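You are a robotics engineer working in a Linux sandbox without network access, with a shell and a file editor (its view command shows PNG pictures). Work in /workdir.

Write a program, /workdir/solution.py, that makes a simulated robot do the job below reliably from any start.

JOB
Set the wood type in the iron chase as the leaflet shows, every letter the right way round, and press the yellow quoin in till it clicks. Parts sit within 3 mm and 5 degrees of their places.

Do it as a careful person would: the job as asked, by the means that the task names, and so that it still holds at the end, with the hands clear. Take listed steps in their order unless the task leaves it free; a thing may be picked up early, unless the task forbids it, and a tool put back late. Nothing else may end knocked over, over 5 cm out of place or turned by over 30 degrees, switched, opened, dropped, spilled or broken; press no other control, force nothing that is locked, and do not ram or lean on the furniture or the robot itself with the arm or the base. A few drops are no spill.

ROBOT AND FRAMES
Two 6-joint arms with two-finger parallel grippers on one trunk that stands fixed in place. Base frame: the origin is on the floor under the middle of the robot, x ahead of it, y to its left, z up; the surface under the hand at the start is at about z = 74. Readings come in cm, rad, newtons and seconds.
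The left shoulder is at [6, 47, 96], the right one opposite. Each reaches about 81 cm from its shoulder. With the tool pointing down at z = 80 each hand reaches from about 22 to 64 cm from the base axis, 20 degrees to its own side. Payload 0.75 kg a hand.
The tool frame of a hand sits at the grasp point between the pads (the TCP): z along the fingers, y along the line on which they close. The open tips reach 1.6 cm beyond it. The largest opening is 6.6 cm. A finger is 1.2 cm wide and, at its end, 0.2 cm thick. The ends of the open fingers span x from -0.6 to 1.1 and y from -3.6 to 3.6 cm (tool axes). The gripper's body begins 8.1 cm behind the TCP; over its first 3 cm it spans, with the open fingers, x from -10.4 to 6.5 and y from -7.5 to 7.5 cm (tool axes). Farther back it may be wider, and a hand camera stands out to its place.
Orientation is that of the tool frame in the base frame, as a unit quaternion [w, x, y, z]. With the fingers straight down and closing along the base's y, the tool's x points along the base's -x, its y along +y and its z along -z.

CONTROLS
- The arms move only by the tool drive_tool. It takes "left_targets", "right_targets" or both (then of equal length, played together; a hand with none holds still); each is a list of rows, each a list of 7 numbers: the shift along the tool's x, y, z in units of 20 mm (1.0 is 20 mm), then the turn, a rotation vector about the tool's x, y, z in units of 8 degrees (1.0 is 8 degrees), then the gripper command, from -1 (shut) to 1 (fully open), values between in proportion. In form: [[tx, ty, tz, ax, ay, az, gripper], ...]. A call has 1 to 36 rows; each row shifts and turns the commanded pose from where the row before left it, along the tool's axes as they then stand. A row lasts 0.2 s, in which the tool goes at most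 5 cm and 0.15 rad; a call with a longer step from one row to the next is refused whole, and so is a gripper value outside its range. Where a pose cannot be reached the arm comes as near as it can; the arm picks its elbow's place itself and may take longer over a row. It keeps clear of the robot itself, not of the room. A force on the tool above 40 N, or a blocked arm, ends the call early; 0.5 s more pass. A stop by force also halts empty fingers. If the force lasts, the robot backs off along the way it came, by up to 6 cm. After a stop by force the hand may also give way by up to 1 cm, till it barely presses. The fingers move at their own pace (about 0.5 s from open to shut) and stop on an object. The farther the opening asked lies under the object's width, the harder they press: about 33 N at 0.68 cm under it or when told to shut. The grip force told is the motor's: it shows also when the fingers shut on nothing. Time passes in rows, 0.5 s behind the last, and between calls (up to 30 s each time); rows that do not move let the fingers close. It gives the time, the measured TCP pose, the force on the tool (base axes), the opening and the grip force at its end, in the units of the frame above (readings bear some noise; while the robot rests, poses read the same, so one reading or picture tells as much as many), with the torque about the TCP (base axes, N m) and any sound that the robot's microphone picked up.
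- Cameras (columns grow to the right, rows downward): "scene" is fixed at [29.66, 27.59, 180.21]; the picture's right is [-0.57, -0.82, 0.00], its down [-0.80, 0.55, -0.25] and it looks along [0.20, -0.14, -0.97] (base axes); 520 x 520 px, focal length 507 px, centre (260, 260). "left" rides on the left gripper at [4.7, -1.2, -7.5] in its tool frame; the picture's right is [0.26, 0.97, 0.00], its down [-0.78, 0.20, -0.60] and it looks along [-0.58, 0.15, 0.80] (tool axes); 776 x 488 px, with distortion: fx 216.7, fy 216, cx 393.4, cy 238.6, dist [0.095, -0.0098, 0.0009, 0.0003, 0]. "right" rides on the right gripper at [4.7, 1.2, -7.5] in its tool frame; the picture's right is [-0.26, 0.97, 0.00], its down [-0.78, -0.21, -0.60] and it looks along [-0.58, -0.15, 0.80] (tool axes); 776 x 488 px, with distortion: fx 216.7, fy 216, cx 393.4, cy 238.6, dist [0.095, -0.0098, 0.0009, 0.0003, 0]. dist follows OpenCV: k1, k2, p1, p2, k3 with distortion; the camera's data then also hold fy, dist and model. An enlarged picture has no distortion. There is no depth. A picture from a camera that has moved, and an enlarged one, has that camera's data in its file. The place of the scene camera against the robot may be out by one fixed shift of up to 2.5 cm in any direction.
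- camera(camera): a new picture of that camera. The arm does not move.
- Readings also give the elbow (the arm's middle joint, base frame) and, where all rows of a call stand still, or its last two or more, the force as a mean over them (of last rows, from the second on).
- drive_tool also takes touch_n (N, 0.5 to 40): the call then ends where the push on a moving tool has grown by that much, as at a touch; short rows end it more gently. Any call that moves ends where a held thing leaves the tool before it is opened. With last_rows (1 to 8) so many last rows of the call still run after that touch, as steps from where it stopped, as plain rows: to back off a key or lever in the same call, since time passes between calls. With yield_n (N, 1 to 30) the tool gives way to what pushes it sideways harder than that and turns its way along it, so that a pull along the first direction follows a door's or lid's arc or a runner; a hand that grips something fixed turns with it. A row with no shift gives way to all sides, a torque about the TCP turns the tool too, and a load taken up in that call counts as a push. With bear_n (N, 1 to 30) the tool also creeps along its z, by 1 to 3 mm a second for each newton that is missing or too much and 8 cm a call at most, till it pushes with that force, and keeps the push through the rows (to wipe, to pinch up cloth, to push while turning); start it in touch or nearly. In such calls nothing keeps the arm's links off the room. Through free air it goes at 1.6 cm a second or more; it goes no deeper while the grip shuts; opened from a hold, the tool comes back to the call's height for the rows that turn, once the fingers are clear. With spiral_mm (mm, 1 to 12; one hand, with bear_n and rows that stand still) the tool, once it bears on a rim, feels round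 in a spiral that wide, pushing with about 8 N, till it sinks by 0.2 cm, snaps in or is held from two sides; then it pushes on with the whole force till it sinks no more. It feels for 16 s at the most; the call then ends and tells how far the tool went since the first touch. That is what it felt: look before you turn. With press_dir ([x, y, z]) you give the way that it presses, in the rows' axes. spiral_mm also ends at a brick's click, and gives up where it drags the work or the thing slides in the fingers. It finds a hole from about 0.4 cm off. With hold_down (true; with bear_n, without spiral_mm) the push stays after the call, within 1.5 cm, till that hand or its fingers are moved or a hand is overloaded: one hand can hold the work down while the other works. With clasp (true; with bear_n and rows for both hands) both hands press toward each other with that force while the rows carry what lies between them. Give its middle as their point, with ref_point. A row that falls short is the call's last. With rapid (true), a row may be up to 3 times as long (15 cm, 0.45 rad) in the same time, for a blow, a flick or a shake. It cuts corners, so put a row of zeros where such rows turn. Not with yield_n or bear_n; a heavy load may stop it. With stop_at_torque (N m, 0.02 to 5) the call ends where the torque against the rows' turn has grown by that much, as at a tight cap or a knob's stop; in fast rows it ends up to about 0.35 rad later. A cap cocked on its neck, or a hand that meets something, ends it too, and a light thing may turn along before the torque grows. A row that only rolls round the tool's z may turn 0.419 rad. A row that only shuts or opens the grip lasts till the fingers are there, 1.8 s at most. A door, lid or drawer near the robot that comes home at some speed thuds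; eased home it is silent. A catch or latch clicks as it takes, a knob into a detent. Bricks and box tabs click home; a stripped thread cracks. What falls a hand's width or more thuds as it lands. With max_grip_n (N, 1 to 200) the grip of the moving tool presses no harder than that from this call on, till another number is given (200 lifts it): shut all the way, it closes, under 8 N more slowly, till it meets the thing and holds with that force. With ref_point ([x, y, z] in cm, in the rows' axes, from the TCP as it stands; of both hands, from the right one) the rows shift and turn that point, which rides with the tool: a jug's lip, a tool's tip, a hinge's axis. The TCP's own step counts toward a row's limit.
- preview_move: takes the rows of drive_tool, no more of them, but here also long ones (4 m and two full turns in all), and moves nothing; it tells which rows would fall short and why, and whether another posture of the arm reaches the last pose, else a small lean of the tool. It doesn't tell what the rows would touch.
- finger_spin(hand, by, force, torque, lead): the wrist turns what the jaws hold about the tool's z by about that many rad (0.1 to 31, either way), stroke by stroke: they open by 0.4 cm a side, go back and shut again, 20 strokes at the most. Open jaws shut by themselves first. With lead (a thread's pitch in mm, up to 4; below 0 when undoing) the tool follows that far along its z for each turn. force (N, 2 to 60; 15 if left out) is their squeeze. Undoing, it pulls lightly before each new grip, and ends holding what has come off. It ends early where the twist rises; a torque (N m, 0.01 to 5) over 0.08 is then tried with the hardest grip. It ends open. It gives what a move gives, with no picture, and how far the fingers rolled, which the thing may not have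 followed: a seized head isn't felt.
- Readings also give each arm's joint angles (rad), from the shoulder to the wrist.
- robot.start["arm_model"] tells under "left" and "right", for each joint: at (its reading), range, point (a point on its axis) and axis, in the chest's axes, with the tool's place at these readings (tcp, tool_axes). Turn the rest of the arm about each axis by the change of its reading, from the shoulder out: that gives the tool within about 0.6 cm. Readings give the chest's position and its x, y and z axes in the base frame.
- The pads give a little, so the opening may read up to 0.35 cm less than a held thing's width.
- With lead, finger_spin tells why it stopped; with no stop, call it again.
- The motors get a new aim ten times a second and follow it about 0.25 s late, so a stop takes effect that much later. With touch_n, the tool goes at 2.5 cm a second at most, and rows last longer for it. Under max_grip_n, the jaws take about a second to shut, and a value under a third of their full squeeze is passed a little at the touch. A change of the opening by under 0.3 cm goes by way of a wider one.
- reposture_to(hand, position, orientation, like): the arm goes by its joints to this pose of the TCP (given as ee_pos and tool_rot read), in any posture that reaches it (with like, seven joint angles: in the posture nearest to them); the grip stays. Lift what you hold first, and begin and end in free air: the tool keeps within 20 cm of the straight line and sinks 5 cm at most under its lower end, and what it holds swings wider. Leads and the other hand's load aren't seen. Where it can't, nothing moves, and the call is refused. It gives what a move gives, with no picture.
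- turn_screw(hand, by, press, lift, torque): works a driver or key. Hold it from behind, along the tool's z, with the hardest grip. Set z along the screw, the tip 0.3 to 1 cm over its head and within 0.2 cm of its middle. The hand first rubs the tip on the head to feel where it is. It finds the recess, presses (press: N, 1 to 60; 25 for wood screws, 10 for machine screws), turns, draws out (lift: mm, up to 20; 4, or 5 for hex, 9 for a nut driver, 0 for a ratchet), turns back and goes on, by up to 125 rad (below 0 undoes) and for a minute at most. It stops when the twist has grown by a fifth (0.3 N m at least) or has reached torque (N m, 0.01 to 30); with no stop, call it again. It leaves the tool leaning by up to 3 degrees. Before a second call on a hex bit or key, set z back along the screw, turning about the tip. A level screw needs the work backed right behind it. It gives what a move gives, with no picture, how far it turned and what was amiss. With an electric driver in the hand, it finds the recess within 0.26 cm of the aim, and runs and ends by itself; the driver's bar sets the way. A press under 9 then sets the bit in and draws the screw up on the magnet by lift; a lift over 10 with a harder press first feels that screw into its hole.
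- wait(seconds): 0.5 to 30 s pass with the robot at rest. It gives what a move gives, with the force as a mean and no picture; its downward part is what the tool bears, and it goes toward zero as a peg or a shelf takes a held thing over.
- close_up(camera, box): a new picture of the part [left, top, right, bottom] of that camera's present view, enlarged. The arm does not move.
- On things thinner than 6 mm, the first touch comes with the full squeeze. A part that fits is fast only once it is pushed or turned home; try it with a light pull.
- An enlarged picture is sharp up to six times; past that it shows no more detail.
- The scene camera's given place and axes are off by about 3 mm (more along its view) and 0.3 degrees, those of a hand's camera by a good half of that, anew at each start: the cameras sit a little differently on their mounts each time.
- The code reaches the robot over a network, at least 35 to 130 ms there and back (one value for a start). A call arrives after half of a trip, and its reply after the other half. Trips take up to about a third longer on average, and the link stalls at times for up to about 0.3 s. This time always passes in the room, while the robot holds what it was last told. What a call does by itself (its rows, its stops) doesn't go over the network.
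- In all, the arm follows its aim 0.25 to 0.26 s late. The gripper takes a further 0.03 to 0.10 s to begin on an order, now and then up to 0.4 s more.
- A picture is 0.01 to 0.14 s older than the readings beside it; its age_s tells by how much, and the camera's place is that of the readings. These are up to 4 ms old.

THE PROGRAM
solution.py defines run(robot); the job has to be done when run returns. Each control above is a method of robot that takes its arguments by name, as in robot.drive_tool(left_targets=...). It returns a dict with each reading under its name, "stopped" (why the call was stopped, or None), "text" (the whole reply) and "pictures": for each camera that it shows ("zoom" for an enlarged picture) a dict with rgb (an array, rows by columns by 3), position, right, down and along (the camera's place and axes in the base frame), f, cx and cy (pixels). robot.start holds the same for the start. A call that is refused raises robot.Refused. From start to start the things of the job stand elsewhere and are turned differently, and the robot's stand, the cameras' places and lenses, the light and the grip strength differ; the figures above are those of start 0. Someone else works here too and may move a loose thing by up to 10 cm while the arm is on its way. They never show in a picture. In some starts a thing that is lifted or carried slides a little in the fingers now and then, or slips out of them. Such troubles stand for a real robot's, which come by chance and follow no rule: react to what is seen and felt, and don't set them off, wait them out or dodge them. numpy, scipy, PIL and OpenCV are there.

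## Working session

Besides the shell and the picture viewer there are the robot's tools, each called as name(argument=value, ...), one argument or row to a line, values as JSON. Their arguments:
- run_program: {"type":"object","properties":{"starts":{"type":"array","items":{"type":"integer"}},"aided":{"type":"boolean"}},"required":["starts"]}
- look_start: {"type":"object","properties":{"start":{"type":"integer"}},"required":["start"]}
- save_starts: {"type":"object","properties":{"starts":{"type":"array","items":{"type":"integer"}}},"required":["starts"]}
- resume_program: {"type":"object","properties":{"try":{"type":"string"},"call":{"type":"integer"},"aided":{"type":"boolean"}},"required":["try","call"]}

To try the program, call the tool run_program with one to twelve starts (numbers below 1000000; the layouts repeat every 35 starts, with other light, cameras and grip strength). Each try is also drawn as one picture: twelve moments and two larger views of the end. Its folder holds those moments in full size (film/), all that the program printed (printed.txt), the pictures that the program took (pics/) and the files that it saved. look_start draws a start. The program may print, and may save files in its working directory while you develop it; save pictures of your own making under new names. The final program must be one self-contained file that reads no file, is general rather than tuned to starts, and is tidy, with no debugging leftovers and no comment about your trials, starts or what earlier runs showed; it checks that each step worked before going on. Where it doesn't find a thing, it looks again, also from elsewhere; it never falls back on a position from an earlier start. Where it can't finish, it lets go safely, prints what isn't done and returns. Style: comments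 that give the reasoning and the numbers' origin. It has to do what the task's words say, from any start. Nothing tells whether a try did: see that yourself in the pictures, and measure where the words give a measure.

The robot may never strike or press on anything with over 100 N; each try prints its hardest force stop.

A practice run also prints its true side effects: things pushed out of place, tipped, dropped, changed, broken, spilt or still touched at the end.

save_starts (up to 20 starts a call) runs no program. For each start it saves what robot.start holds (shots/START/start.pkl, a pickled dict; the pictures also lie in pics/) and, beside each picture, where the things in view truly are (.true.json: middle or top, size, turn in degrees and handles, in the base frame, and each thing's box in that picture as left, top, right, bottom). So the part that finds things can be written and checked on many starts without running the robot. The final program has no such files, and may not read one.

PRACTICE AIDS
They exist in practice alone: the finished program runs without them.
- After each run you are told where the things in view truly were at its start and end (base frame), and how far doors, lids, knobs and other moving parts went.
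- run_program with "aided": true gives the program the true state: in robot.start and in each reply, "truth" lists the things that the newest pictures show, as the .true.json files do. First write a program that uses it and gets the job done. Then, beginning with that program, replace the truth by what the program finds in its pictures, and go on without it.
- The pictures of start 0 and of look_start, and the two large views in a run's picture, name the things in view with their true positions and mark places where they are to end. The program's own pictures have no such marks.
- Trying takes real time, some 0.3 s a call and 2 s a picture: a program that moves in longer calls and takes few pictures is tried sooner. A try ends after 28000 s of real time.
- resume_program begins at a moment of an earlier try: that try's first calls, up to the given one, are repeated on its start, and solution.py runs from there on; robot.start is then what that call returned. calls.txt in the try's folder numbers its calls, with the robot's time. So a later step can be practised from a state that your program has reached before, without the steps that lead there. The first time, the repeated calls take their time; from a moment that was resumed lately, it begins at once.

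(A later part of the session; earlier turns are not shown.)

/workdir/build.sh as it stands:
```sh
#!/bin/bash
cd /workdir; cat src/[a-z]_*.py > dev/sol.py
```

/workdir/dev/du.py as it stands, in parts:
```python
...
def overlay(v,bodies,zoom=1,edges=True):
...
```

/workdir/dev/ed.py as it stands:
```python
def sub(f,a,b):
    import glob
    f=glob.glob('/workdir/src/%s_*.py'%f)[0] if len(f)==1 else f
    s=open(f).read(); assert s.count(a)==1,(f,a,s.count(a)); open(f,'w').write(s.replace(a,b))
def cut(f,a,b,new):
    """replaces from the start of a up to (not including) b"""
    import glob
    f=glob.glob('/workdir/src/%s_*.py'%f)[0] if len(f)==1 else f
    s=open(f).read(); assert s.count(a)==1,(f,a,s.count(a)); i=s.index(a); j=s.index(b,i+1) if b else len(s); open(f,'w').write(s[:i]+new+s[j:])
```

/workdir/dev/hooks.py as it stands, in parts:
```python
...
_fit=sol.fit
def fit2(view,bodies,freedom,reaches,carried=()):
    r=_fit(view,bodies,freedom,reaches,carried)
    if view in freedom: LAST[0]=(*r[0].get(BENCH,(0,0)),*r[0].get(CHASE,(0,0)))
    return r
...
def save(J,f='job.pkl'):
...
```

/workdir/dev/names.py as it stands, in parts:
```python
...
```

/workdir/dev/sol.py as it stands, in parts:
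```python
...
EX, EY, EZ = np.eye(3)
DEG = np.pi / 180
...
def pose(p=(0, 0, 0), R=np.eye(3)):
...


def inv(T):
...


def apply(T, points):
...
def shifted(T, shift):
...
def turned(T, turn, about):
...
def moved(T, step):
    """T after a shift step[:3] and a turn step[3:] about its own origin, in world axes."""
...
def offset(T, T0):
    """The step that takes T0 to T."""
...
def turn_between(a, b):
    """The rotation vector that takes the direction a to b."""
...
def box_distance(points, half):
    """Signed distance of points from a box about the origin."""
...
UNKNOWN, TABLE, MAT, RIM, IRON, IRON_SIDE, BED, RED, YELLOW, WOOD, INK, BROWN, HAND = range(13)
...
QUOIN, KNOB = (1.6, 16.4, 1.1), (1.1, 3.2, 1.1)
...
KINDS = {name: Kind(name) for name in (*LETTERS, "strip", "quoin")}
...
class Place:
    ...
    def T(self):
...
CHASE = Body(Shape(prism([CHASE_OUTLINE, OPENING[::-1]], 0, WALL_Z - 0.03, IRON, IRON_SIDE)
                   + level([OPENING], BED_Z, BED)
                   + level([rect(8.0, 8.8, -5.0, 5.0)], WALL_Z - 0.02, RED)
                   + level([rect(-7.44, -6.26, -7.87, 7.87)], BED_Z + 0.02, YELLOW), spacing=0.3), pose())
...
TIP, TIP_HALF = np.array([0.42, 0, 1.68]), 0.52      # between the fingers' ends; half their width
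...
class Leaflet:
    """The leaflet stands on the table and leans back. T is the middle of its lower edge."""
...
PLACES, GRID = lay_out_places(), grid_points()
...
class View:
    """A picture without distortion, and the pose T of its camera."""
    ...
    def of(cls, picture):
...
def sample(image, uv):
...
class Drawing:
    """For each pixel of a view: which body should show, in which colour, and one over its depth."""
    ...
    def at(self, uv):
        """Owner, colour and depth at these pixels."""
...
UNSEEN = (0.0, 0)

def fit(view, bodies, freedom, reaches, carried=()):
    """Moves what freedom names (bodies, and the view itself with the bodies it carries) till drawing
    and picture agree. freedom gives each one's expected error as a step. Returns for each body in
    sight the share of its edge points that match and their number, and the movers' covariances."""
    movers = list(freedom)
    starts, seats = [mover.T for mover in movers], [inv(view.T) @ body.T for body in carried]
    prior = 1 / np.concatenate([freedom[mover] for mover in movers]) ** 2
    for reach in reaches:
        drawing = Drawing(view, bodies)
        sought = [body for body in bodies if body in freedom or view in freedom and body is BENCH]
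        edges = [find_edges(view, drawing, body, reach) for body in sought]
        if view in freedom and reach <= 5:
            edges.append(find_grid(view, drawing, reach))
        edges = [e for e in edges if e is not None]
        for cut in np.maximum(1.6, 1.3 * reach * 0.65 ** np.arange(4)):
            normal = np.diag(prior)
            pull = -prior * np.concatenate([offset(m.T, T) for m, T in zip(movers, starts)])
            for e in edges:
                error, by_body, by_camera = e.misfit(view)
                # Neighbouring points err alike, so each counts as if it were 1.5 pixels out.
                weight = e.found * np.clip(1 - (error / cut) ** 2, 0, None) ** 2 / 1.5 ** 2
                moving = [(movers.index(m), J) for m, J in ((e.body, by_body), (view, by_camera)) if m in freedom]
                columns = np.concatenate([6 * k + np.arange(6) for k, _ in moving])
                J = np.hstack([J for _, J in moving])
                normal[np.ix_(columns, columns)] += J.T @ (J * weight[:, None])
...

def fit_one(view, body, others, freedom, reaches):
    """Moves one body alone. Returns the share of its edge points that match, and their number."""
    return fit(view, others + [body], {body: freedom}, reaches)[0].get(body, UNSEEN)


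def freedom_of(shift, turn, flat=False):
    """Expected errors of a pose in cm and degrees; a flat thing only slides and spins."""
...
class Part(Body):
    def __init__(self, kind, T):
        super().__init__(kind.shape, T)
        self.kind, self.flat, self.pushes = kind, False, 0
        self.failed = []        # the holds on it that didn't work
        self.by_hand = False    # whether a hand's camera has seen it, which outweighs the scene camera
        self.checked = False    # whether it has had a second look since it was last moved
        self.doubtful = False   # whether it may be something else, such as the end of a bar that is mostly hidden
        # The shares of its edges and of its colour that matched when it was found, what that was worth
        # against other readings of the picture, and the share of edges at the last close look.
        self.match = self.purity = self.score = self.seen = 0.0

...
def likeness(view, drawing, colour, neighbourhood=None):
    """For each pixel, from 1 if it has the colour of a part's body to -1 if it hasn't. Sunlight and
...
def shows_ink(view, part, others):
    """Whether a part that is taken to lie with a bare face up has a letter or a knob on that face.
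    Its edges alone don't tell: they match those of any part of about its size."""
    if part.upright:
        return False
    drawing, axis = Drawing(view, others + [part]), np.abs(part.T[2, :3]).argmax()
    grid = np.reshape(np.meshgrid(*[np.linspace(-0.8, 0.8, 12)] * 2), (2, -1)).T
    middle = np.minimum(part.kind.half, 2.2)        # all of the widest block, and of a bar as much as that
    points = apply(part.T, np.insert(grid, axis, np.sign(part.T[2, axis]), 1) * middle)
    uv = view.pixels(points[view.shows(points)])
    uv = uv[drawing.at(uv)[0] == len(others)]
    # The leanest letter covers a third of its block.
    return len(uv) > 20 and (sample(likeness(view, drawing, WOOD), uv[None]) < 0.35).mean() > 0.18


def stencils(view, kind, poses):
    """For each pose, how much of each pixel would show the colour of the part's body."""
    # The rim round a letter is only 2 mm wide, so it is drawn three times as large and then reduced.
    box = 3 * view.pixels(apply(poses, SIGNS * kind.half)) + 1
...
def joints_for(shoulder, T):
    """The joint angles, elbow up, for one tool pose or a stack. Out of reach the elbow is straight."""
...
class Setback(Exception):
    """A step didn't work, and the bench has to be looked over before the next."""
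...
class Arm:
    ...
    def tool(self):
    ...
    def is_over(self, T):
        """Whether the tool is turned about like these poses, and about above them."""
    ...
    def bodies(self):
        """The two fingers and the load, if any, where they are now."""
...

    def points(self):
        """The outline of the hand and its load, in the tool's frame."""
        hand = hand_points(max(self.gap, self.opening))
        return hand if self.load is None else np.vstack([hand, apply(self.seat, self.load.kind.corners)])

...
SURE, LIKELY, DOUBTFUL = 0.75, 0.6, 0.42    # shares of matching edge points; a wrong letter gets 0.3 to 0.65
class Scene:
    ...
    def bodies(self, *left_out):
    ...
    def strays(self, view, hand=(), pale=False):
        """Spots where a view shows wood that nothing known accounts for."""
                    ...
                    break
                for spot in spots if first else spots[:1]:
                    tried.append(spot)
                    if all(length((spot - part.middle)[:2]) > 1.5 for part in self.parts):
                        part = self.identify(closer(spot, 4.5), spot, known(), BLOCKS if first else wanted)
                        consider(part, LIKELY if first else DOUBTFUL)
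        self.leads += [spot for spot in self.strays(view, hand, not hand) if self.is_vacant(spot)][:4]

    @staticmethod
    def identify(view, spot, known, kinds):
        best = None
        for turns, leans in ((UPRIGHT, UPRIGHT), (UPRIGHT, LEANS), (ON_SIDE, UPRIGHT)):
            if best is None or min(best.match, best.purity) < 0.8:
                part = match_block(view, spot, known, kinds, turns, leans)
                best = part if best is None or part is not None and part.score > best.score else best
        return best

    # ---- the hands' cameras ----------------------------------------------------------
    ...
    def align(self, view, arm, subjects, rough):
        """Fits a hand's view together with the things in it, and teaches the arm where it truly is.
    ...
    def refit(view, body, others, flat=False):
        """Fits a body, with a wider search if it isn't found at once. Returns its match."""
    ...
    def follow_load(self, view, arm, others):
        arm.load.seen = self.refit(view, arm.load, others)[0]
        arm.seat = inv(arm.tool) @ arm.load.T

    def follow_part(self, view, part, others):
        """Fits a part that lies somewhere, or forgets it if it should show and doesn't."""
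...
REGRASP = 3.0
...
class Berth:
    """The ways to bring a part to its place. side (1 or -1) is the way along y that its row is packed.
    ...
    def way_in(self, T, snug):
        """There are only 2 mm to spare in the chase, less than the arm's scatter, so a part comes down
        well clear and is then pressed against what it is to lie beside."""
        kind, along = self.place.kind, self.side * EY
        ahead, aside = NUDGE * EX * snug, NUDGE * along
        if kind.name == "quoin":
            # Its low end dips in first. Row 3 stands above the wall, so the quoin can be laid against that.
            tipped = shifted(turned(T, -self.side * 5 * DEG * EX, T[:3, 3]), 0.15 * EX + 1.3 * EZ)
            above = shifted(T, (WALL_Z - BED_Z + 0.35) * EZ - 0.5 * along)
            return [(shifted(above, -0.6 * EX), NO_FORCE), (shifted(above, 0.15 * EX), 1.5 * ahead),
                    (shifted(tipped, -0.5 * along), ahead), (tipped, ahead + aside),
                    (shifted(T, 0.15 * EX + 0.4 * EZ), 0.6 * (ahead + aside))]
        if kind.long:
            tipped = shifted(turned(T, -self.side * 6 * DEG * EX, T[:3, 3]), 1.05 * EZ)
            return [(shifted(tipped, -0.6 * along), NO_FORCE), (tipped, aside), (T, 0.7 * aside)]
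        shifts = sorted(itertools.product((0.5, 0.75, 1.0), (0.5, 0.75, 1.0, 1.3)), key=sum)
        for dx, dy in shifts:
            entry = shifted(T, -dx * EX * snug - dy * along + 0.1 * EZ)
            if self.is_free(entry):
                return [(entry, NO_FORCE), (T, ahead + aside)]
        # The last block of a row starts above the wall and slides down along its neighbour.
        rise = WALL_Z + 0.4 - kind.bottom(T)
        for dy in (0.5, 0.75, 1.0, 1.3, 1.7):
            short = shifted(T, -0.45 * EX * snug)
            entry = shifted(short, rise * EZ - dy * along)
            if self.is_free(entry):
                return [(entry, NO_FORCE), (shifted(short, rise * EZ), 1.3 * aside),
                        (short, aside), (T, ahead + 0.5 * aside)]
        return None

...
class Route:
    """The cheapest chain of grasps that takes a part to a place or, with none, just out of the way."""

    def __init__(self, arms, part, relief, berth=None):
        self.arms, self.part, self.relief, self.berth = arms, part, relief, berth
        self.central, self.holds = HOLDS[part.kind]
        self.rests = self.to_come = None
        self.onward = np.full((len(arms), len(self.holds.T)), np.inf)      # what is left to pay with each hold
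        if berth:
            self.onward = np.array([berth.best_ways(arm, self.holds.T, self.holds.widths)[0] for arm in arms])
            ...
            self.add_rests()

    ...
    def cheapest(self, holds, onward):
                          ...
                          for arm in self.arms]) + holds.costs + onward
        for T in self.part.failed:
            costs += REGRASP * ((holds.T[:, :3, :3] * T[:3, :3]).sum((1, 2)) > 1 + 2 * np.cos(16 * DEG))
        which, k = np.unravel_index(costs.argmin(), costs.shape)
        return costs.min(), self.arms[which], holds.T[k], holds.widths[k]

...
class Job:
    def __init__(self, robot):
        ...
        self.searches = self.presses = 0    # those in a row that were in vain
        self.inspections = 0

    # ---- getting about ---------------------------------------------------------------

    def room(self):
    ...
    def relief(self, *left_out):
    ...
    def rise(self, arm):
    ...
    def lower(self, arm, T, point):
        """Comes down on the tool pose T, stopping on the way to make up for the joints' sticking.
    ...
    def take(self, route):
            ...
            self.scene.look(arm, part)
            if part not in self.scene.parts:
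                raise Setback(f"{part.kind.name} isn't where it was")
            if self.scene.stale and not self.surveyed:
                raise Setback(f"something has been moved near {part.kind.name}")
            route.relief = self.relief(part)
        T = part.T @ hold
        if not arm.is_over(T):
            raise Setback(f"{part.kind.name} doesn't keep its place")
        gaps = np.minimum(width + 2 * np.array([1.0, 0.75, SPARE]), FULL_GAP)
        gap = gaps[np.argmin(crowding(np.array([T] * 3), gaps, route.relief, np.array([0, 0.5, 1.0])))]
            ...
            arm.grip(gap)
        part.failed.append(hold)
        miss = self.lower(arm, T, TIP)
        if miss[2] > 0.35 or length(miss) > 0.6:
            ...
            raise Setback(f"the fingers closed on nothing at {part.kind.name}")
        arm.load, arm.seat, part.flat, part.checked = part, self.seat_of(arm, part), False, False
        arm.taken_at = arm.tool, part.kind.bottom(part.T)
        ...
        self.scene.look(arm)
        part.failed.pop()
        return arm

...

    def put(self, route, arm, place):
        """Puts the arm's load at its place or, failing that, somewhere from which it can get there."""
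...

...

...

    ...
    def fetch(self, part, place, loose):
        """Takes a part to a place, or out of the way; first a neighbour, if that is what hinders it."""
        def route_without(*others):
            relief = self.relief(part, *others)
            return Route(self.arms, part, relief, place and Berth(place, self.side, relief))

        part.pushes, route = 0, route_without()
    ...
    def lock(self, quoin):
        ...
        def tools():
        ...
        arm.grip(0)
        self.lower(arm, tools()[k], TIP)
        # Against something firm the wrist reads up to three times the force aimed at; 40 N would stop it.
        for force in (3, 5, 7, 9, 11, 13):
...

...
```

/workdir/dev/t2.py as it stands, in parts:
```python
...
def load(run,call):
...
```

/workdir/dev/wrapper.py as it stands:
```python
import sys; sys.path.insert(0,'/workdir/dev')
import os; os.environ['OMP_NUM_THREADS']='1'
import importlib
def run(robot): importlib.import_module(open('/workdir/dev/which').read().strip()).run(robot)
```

```bash
cd /workdir; cat dev/du.py | head -40; cat > /tmp/t701.py <<'E'
import sys; sys.path.insert(0,'/workdir/dev')
from du import *
import sol
st=pickle.load(open(sorted(glob.glob('/workdir/runs/042_start240/st/*.pkl'),key=lambda f:int(f.split('/')[-1][:-4]))[-3],'rb'))
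a=st['arms'][0]; stand=moved(a['base'],a['errors'][12:18])
def view(n):
    j=json.load(open('/workdir/runs/041_start240/pics/%d_zoom.json'%n)); j['rgb']=np.array(Image.open('/workdir/runs/041_start240/pics/%d_zoom.png'%n).convert('RGB'))
    v=View.of(j)
    arm=Arm.__new__(Arm); vars(arm).update(a); arm.q=joints_for(arm.shoulder,v.T@inv(arm.mount)); v.T=arm.tool@arm.lens; arm.gap=5.3; arm.load=None
    return v,arm
S=Scene(None); S.leaflet=Leaflet(st['leaflet']); CHASE.T=pose((0.04,-0.07,0))
S.parts=[Part(p.kind,p.T) for p in PLACES if p.step<4]
for p in S.parts: p.flat=True
v,arm=view(698); print(S.align(v,arm,(CHASE,),False))
sp=[s for s in S.strays(v,arm.bodies())]; print(sp[:2])
p=S.identify(v,sp[0],S.bodies()+arm.bodies(),[KINDS['I']]); print(p.T.round(2),p.match); S.parts.append(p)
S.follow_part(v,p,S.bodies(p)+arm.bodies()); print(p.T.round(2),p.seen)
v,arm=view(701); print(S.align(v,arm,(p,),False), v.T[:3,3])
o1=overlay(v,S.bodies()+arm.bodies())
q=Part(p.kind,p.T); print('refit',S.refit(v,q,S.bodies(p)+arm.bodies()),offset(q.T,p.T),'ink',shows_ink(v,q,S.bodies(p)+arm.bodies()))
S.follow_part(v,p,S.bodies(p)+arm.bodies()); print(p.seen,p in S.parts)
Image.fromarray(np.hstack([np.uint8(v.rgb)[:260,230:560],o1[:260,230:560]])).resize((1320,520)).save('/tmp/a.png')
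E
python3 /tmp/t701.py
```

```text
import sys; sys.path.insert(0,'/workdir/dev')
from sol import *
from util import loadpic, montage, start
import glob, json, pickle, time
from PIL import Image
np.set_printoptions(precision=2,suppress=True,linewidth=200)
def overlay(v,bodies,zoom=1,edges=True):
    big=View(cv2.resize(v.rgb,None,fx=zoom,fy=zoom),v.f*zoom,(v.centre+.5)*zoom-.5,v.T) if zoom!=1 else v
    d=Drawing(big,bodies); im=np.clip(big.rgb,0,255).astype(np.uint8); c=d.colour.astype(int)+20*d.owner.astype(int)
    e=(c!=np.roll(c,1,0))|(c!=np.roll(c,1,1)); im[e]=(im[e]*0.4+np.array([0,150,150])).astype(np.uint8)
    return im
def truth(s): return json.load(open(f'/workdir/shots/{s%35}/pics/000_scene.true.json'))['things']
(np.True_, np.True_)
[array([-2.25, 13.5 ,  1.  ]), array([-3.25, 24.25,  1.  ])]
[[-0.86 -0.    0.51 -2.3 ]
 [ 0.51 -0.    0.86 13.56]
 [-0.    1.    0.    0.8 ]
 [ 0.    0.    0.    1.  ]] 1.0
[[-0.86  0.    0.51 -2.29]
 [ 0.51  0.    0.86 13.58]
 [ 0.    1.   -0.    0.8 ]
 [ 0.    0.    0.    1.  ]] 1.0
(np.True_, np.True_) [ 2.12 23.51  6.71]
refit (np.float64(0.9907407407407407), 108) [ 0.01 -0.01 -0.   -0.02  0.01  0.  ] ink True
0.0 False
```

View /tmp/a.png

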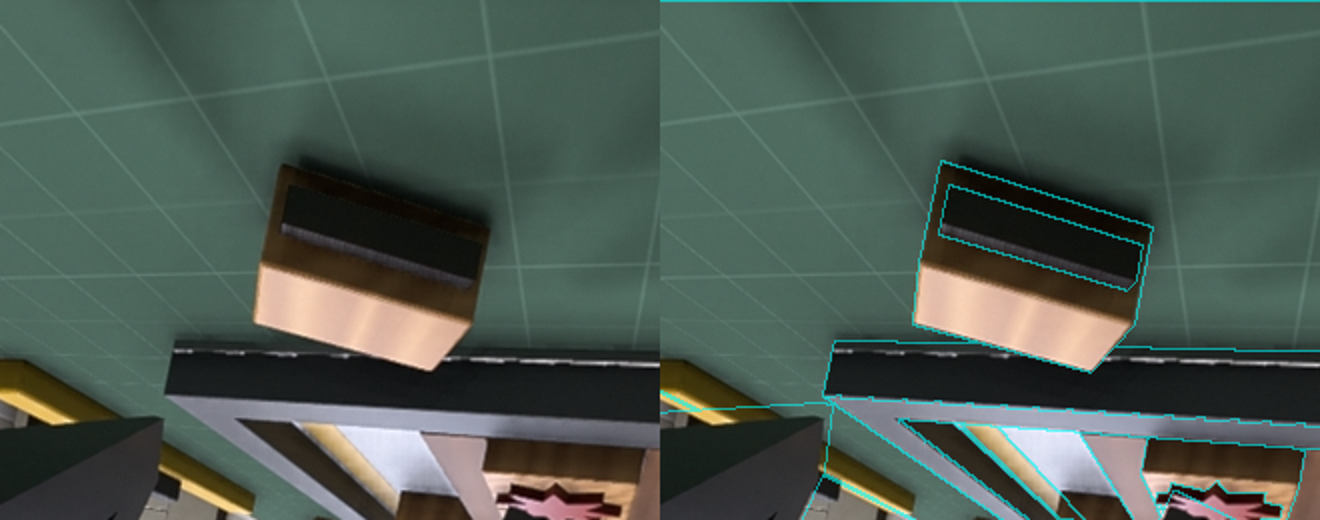

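```bash
cd /workdir/dev; cat > /tmp/e1.py <<'E'
from ed import *
sub('d','''    uv = uv[drawing.at(uv)[0] == len(others)]
    # The leanest letter covers a third of its block.
    return len(uv) > 20 and (sample(likeness(view, drawing, WOOD), uv[None]) < 0.35).mean() > 0.18
''','''    uv = uv[drawing.at(uv)[0] == len(others)]
    if len(uv) <= 20:
        return False
    # Glare pales a whole face, so ink has to be paler than the wood round it. The leanest letter
    # covers a third of its block.
    wood = sample(likeness(view, drawing, WOOD), uv[None])
    return (wood < max(np.percentile(wood, 80) - 0.65, -0.8)).mean() > 0.18
''')
# anisotropic prior
sub('c','''def fit(view, bodies, freedom, reaches, carried=()):
    """Moves what freedom names (bodies, and the view itself with the bodies it carries) till drawing
    and picture agree. freedom gives each one's expected error as a step. Returns for each body in
    sight the share of its edge points that match and their number, and the movers' covariances."""''',
'''def fit(view, bodies, freedom, reaches, carried=(), axes=np.eye(3)):
    """Moves what freedom names (bodies, and the view itself with the bodies it carries) till drawing and
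    picture agree. freedom gives each one's expected error as a step along axes. Returns for each body
    in sight the share of its edge points that match and their number, and the movers' covariances."""''')
sub('c','''    prior = 1 / np.concatenate([freedom[mover] for mover in movers]) ** 2
''','''    axes = np.kron(np.eye(2 * len(movers)), axes)
    prior = axes / np.concatenate([freedom[mover] for mover in movers]) ** 2 @ axes.T
''')
sub('c','''            normal = np.diag(prior)
            pull = -prior * np.concatenate(''','''            normal = prior.copy()
            pull = -prior @ np.concatenate(''')
sub('c','''def fit_one(view, body, others, freedom, reaches):''','''def fit_one(view, body, others, freedom, reaches, axes=np.eye(3)):''')
sub('c','''{body: freedom}, reaches)[0].get(body, UNSEEN)''','''{body: freedom}, reaches, axes=axes)[0].get(body, UNSEEN)''')
sub('g','''        arm.load.seen = self.refit(view, arm.load, others)[0]
        arm.seat = inv(arm.tool) @ arm.load.T
''','''        load, tool = arm.load, arm.tool
        load.seen = self.refit(view, load, others)[0]
        if load.kind.name == "quoin" and load.seen > DOUBTFUL and abs(arm.gap - KNOB[1]) < 0.25:
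            # A bar that is shifted along its length looks much like one that is tipped. The fingers
            # settle which it is, since they hold the knob's ends.
            load.T = tool @ arm.seat_of(load)
            load.seen = fit_one(view, load, others, freedom_of(0.2, 3) * (1, 0.05, 1, 1, 1, 1), (8, 5, 3), tool[:3, :3])[0]
        arm.seat = inv(tool) @ load.T
''')
cut('i','''    @staticmethod
    def seat_of''','''    def put(self''','')
sub('i','self.seat_of(arm, part)','arm.seat_of(part)')
sub('f','''    def points(self):
''','''    def seat_of(self, part):
        """Where the closed fingers have brought a part: between them, and square to them if the gap says so."""
        seat, boxes = inv(self.tool) @ part.T, part.kind.boxes[:2 if part.kind.long else 1]
        middle, half = min(boxes, key=lambda box: box_distance(apply(inv(seat), TIP) - box[0], box[1]))
        seat = shifted(seat, -apply(seat, middle)[1] * EY)
        axis = np.abs(seat[1, :3]).argmax()
        if self.gap < 2 * half[axis] + 0.15:
            seat = turned(seat, turn_between(seat[:3, axis] * np.sign(seat[1, axis]), EY), TIP)
        return seat

    def points(self):
''')
sub('h','-self.side * 5 * DEG * EX','-self.side * 6 * DEG * EX')
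# holds that lead nowhere
sub('d','''        self.failed = []        # the holds on it that didn't work
''','')
sub('h','''    """The cheapest chain of grasps that takes a part to a place or, with none, just out of the way."""

    def __init__(self, arms, part, relief, berth=None):
        self.arms, self.part, self.relief, self.berth = arms, part, relief, berth
''','''    """The cheapest chain of grasps that takes a part to a place or, with none, just out of the way.
    tried lists the holds that were chosen before to that end; one that failed is listed twice."""

    def __init__(self, arms, part, relief, berth, tried):
        self.arms, self.part, self.relief, self.berth, self.tried = arms, part, relief, berth, tried
''')
sub('h','''        for T in self.part.failed:
            costs += REGRASP * ((holds.T[:, :3, :3] * T[:3, :3]).sum((1, 2)) > 1 + 2 * np.cos(16 * DEG))
''','''        # A hold that comes up again and again leads nowhere, and gives way to the others.
        tries = sum((holds.T[:, :3, :3] * T[:3, :3]).sum((1, 2)) > 1 + 2 * np.cos(16 * DEG) for T in self.tried)
        costs += REGRASP * np.maximum(tries - 1, 0)
''')
sub('i','''            if part not in self.scene.parts:
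                raise Setback(f"{part.kind.name} isn't where it was")
''','''            if part not in self.scene.parts:
                route.tried.append(hold)
                raise Setback(f"{part.kind.name} isn't where it was")
''')
sub('i','''        T = part.T @ hold
        if not arm.is_over(T):
''','''        T = part.T @ hold
        route.tried.append(hold)
        if not arm.is_over(T):
''')
sub('i','''        part.failed.append(hold)
''','''        route.tried.append(hold)        # it counts as failed till the part is up
''')
sub('i','''        part.failed.pop()
''','''        route.tried.pop()
''')
sub('i','''            relief = self.relief(part, *others)
            return Route(self.arms, part, relief, place and Berth(place, self.side, relief))
''','''            relief, tried = self.relief(part, *others), self.tried.setdefault((self.place, part.kind), [])
            return Route(self.arms, part, relief, place and Berth(place, self.side, relief), tried)
''')
sub('i','''        self.inspections = 0

''','''        self.inspections = 0
        self.tried = {}                     # the holds chosen so far, for each place worked on and kind of part

''')
sub('i','''        self.lower(arm, tools()[k], TIP)
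        # Against''','''        proud = self.lower(arm, tools()[k], TIP)[2]
        if proud > 0.45:
            # The knob stands too high, so one end rests on the wall, and pressing would do no good.
            quoin.T, quoin.flat = shifted(quoin.T, proud * EZ), False
            self.rise(arm)
            return self.fetch(quoin, self.place, [quoin])
        # Against''')
E
cp /tmp/e1.py e1.py; python3 e1.py; rm e1.py; cd ..; ./build.sh; python3 dev/names.py | tail -4; sed -i 's/def fit2(view,bodies,freedom,reaches,carried=()):/def fit2(view,bodies,freedom,reaches,carried=(),axes=np.eye(3)):/; s/r=_fit(view,bodies,freedom,reaches,carried)/r=_fit(view,bodies,freedom,reaches,carried,axes)/' dev/hooks.py
cat >> /tmp/t701.py <<'E'
d=Drawing(v,S.bodies()+[p]); w=likeness(v,d,WOOD); print(w[140:170:4,380:450:8])
E
python3 /tmp/t701.py | tail -10
```

```text
shadows kind in way_in
unused globals []
unused methods []
long lines 1
refit (np.float64(0.9907407407407407), 108) [ 0.01 -0.01 -0.   -0.02  0.01  0.  ] ink False
0.9907407407407407 True
[[-0.    0.94  1.    1.    1.    1.    1.    1.    1.  ]
 [ 0.02  0.01  0.1   1.    1.    1.    1.    1.    1.  ]
 [-0.03  0.    0.01  0.02  0.46  1.    1.    1.    1.  ]
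 [ 0.01  0.05 -0.02 -0.01  0.13  0.15  0.67  1.    1.  ]
 [ 0.01  0.05 -0.03 -0.07  0.14  0.12  0.11  0.27  1.  ]
 [ 0.    0.01 -0.05 -0.01  0.1   0.01  0.13  0.2   0.28]
 [-0.04  0.01 -0.08 -0.04  0.08 -0.02  0.11  0.23  0.27]
 [-0.39 -0.23 -0.17 -0.04  0.06 -0.05  0.04  0.19  0.26]]
```

```bash
cd /workdir/dev; cat > e1.py <<'E'
from ed import *
sub('g','''            load.T = tool @ arm.seat_of(load)
            load.seen = fit_one(view, load, others, freedom_of(0.2, 3) * (1, 0.05, 1, 1, 1, 1), (8, 5, 3), tool[:3, :3])[0]
''','''            load.T, freedom = tool @ arm.seat_of(load), freedom_of(0.2, 3) * (1, 0.05, 1, 1, 1, 1)
            load.seen = fit_one(view, load, others, freedom, (8, 5, 3), tool[:3, :3])[0]
''')
sub('i','''        if proud > 0.45:
            # The knob stands too high, so one end rests on the wall, and pressing would do no good.
''','''        if proud > 0.45 and self.presses < 6:
            # A knob that stands so high most likely means an end on the wall, where pressing does no good.
''')
E
python3 e1.py; rm e1.py; cd ..; ./build.sh; python3 dev/names.py | tail -3; ls dev/*.py | tr '\n' ' '; grep -l "truth(" dev/*.py
```

```text
unused globals []
unused methods []
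long lines 0
dev/a1.py dev/a2.py dev/a3.py dev/a4.py dev/b1.py dev/b2.py dev/collect.py dev/du.py dev/e2.py dev/e3.py dev/e4.py dev/e5.py dev/ed.py dev/ends.py dev/fake.py dev/final_033.py dev/final_036.py dev/final_037.py dev/final_041.py dev/g1.py dev/g2.py dev/g3.py dev/g4.py dev/hooks.py dev/lib.py dev/m1.py dev/m2.py dev/m3.py dev/names.py dev/p1.py dev/sol.py dev/sv.py dev/t1.py dev/t2.py dev/t3.py dev/t4.py dev/t5.py dev/t6.py dev/t7.py dev/t8.py dev/t9.py dev/util.py dev/v1.py dev/v2.py dev/v3.py dev/v4.py dev/v5.py dev/vis.py dev/wrapper.py dev/wrapper_current.py dev/x1.py dev/x2.py dev/x3.py dev/x4.py dev/x5.py dev/x6.py dev/x7.py dev/y1.py dev/z1.py dev/z2.py dev/z3.py dev/z4.py dev/du.py
dev/p1.py
dev/v2.py
dev/v4.py
```

```bash
cd /workdir; echo x6 > dev/which; cp dev/wrapper.py solution.py
```

```text
(no output)
```

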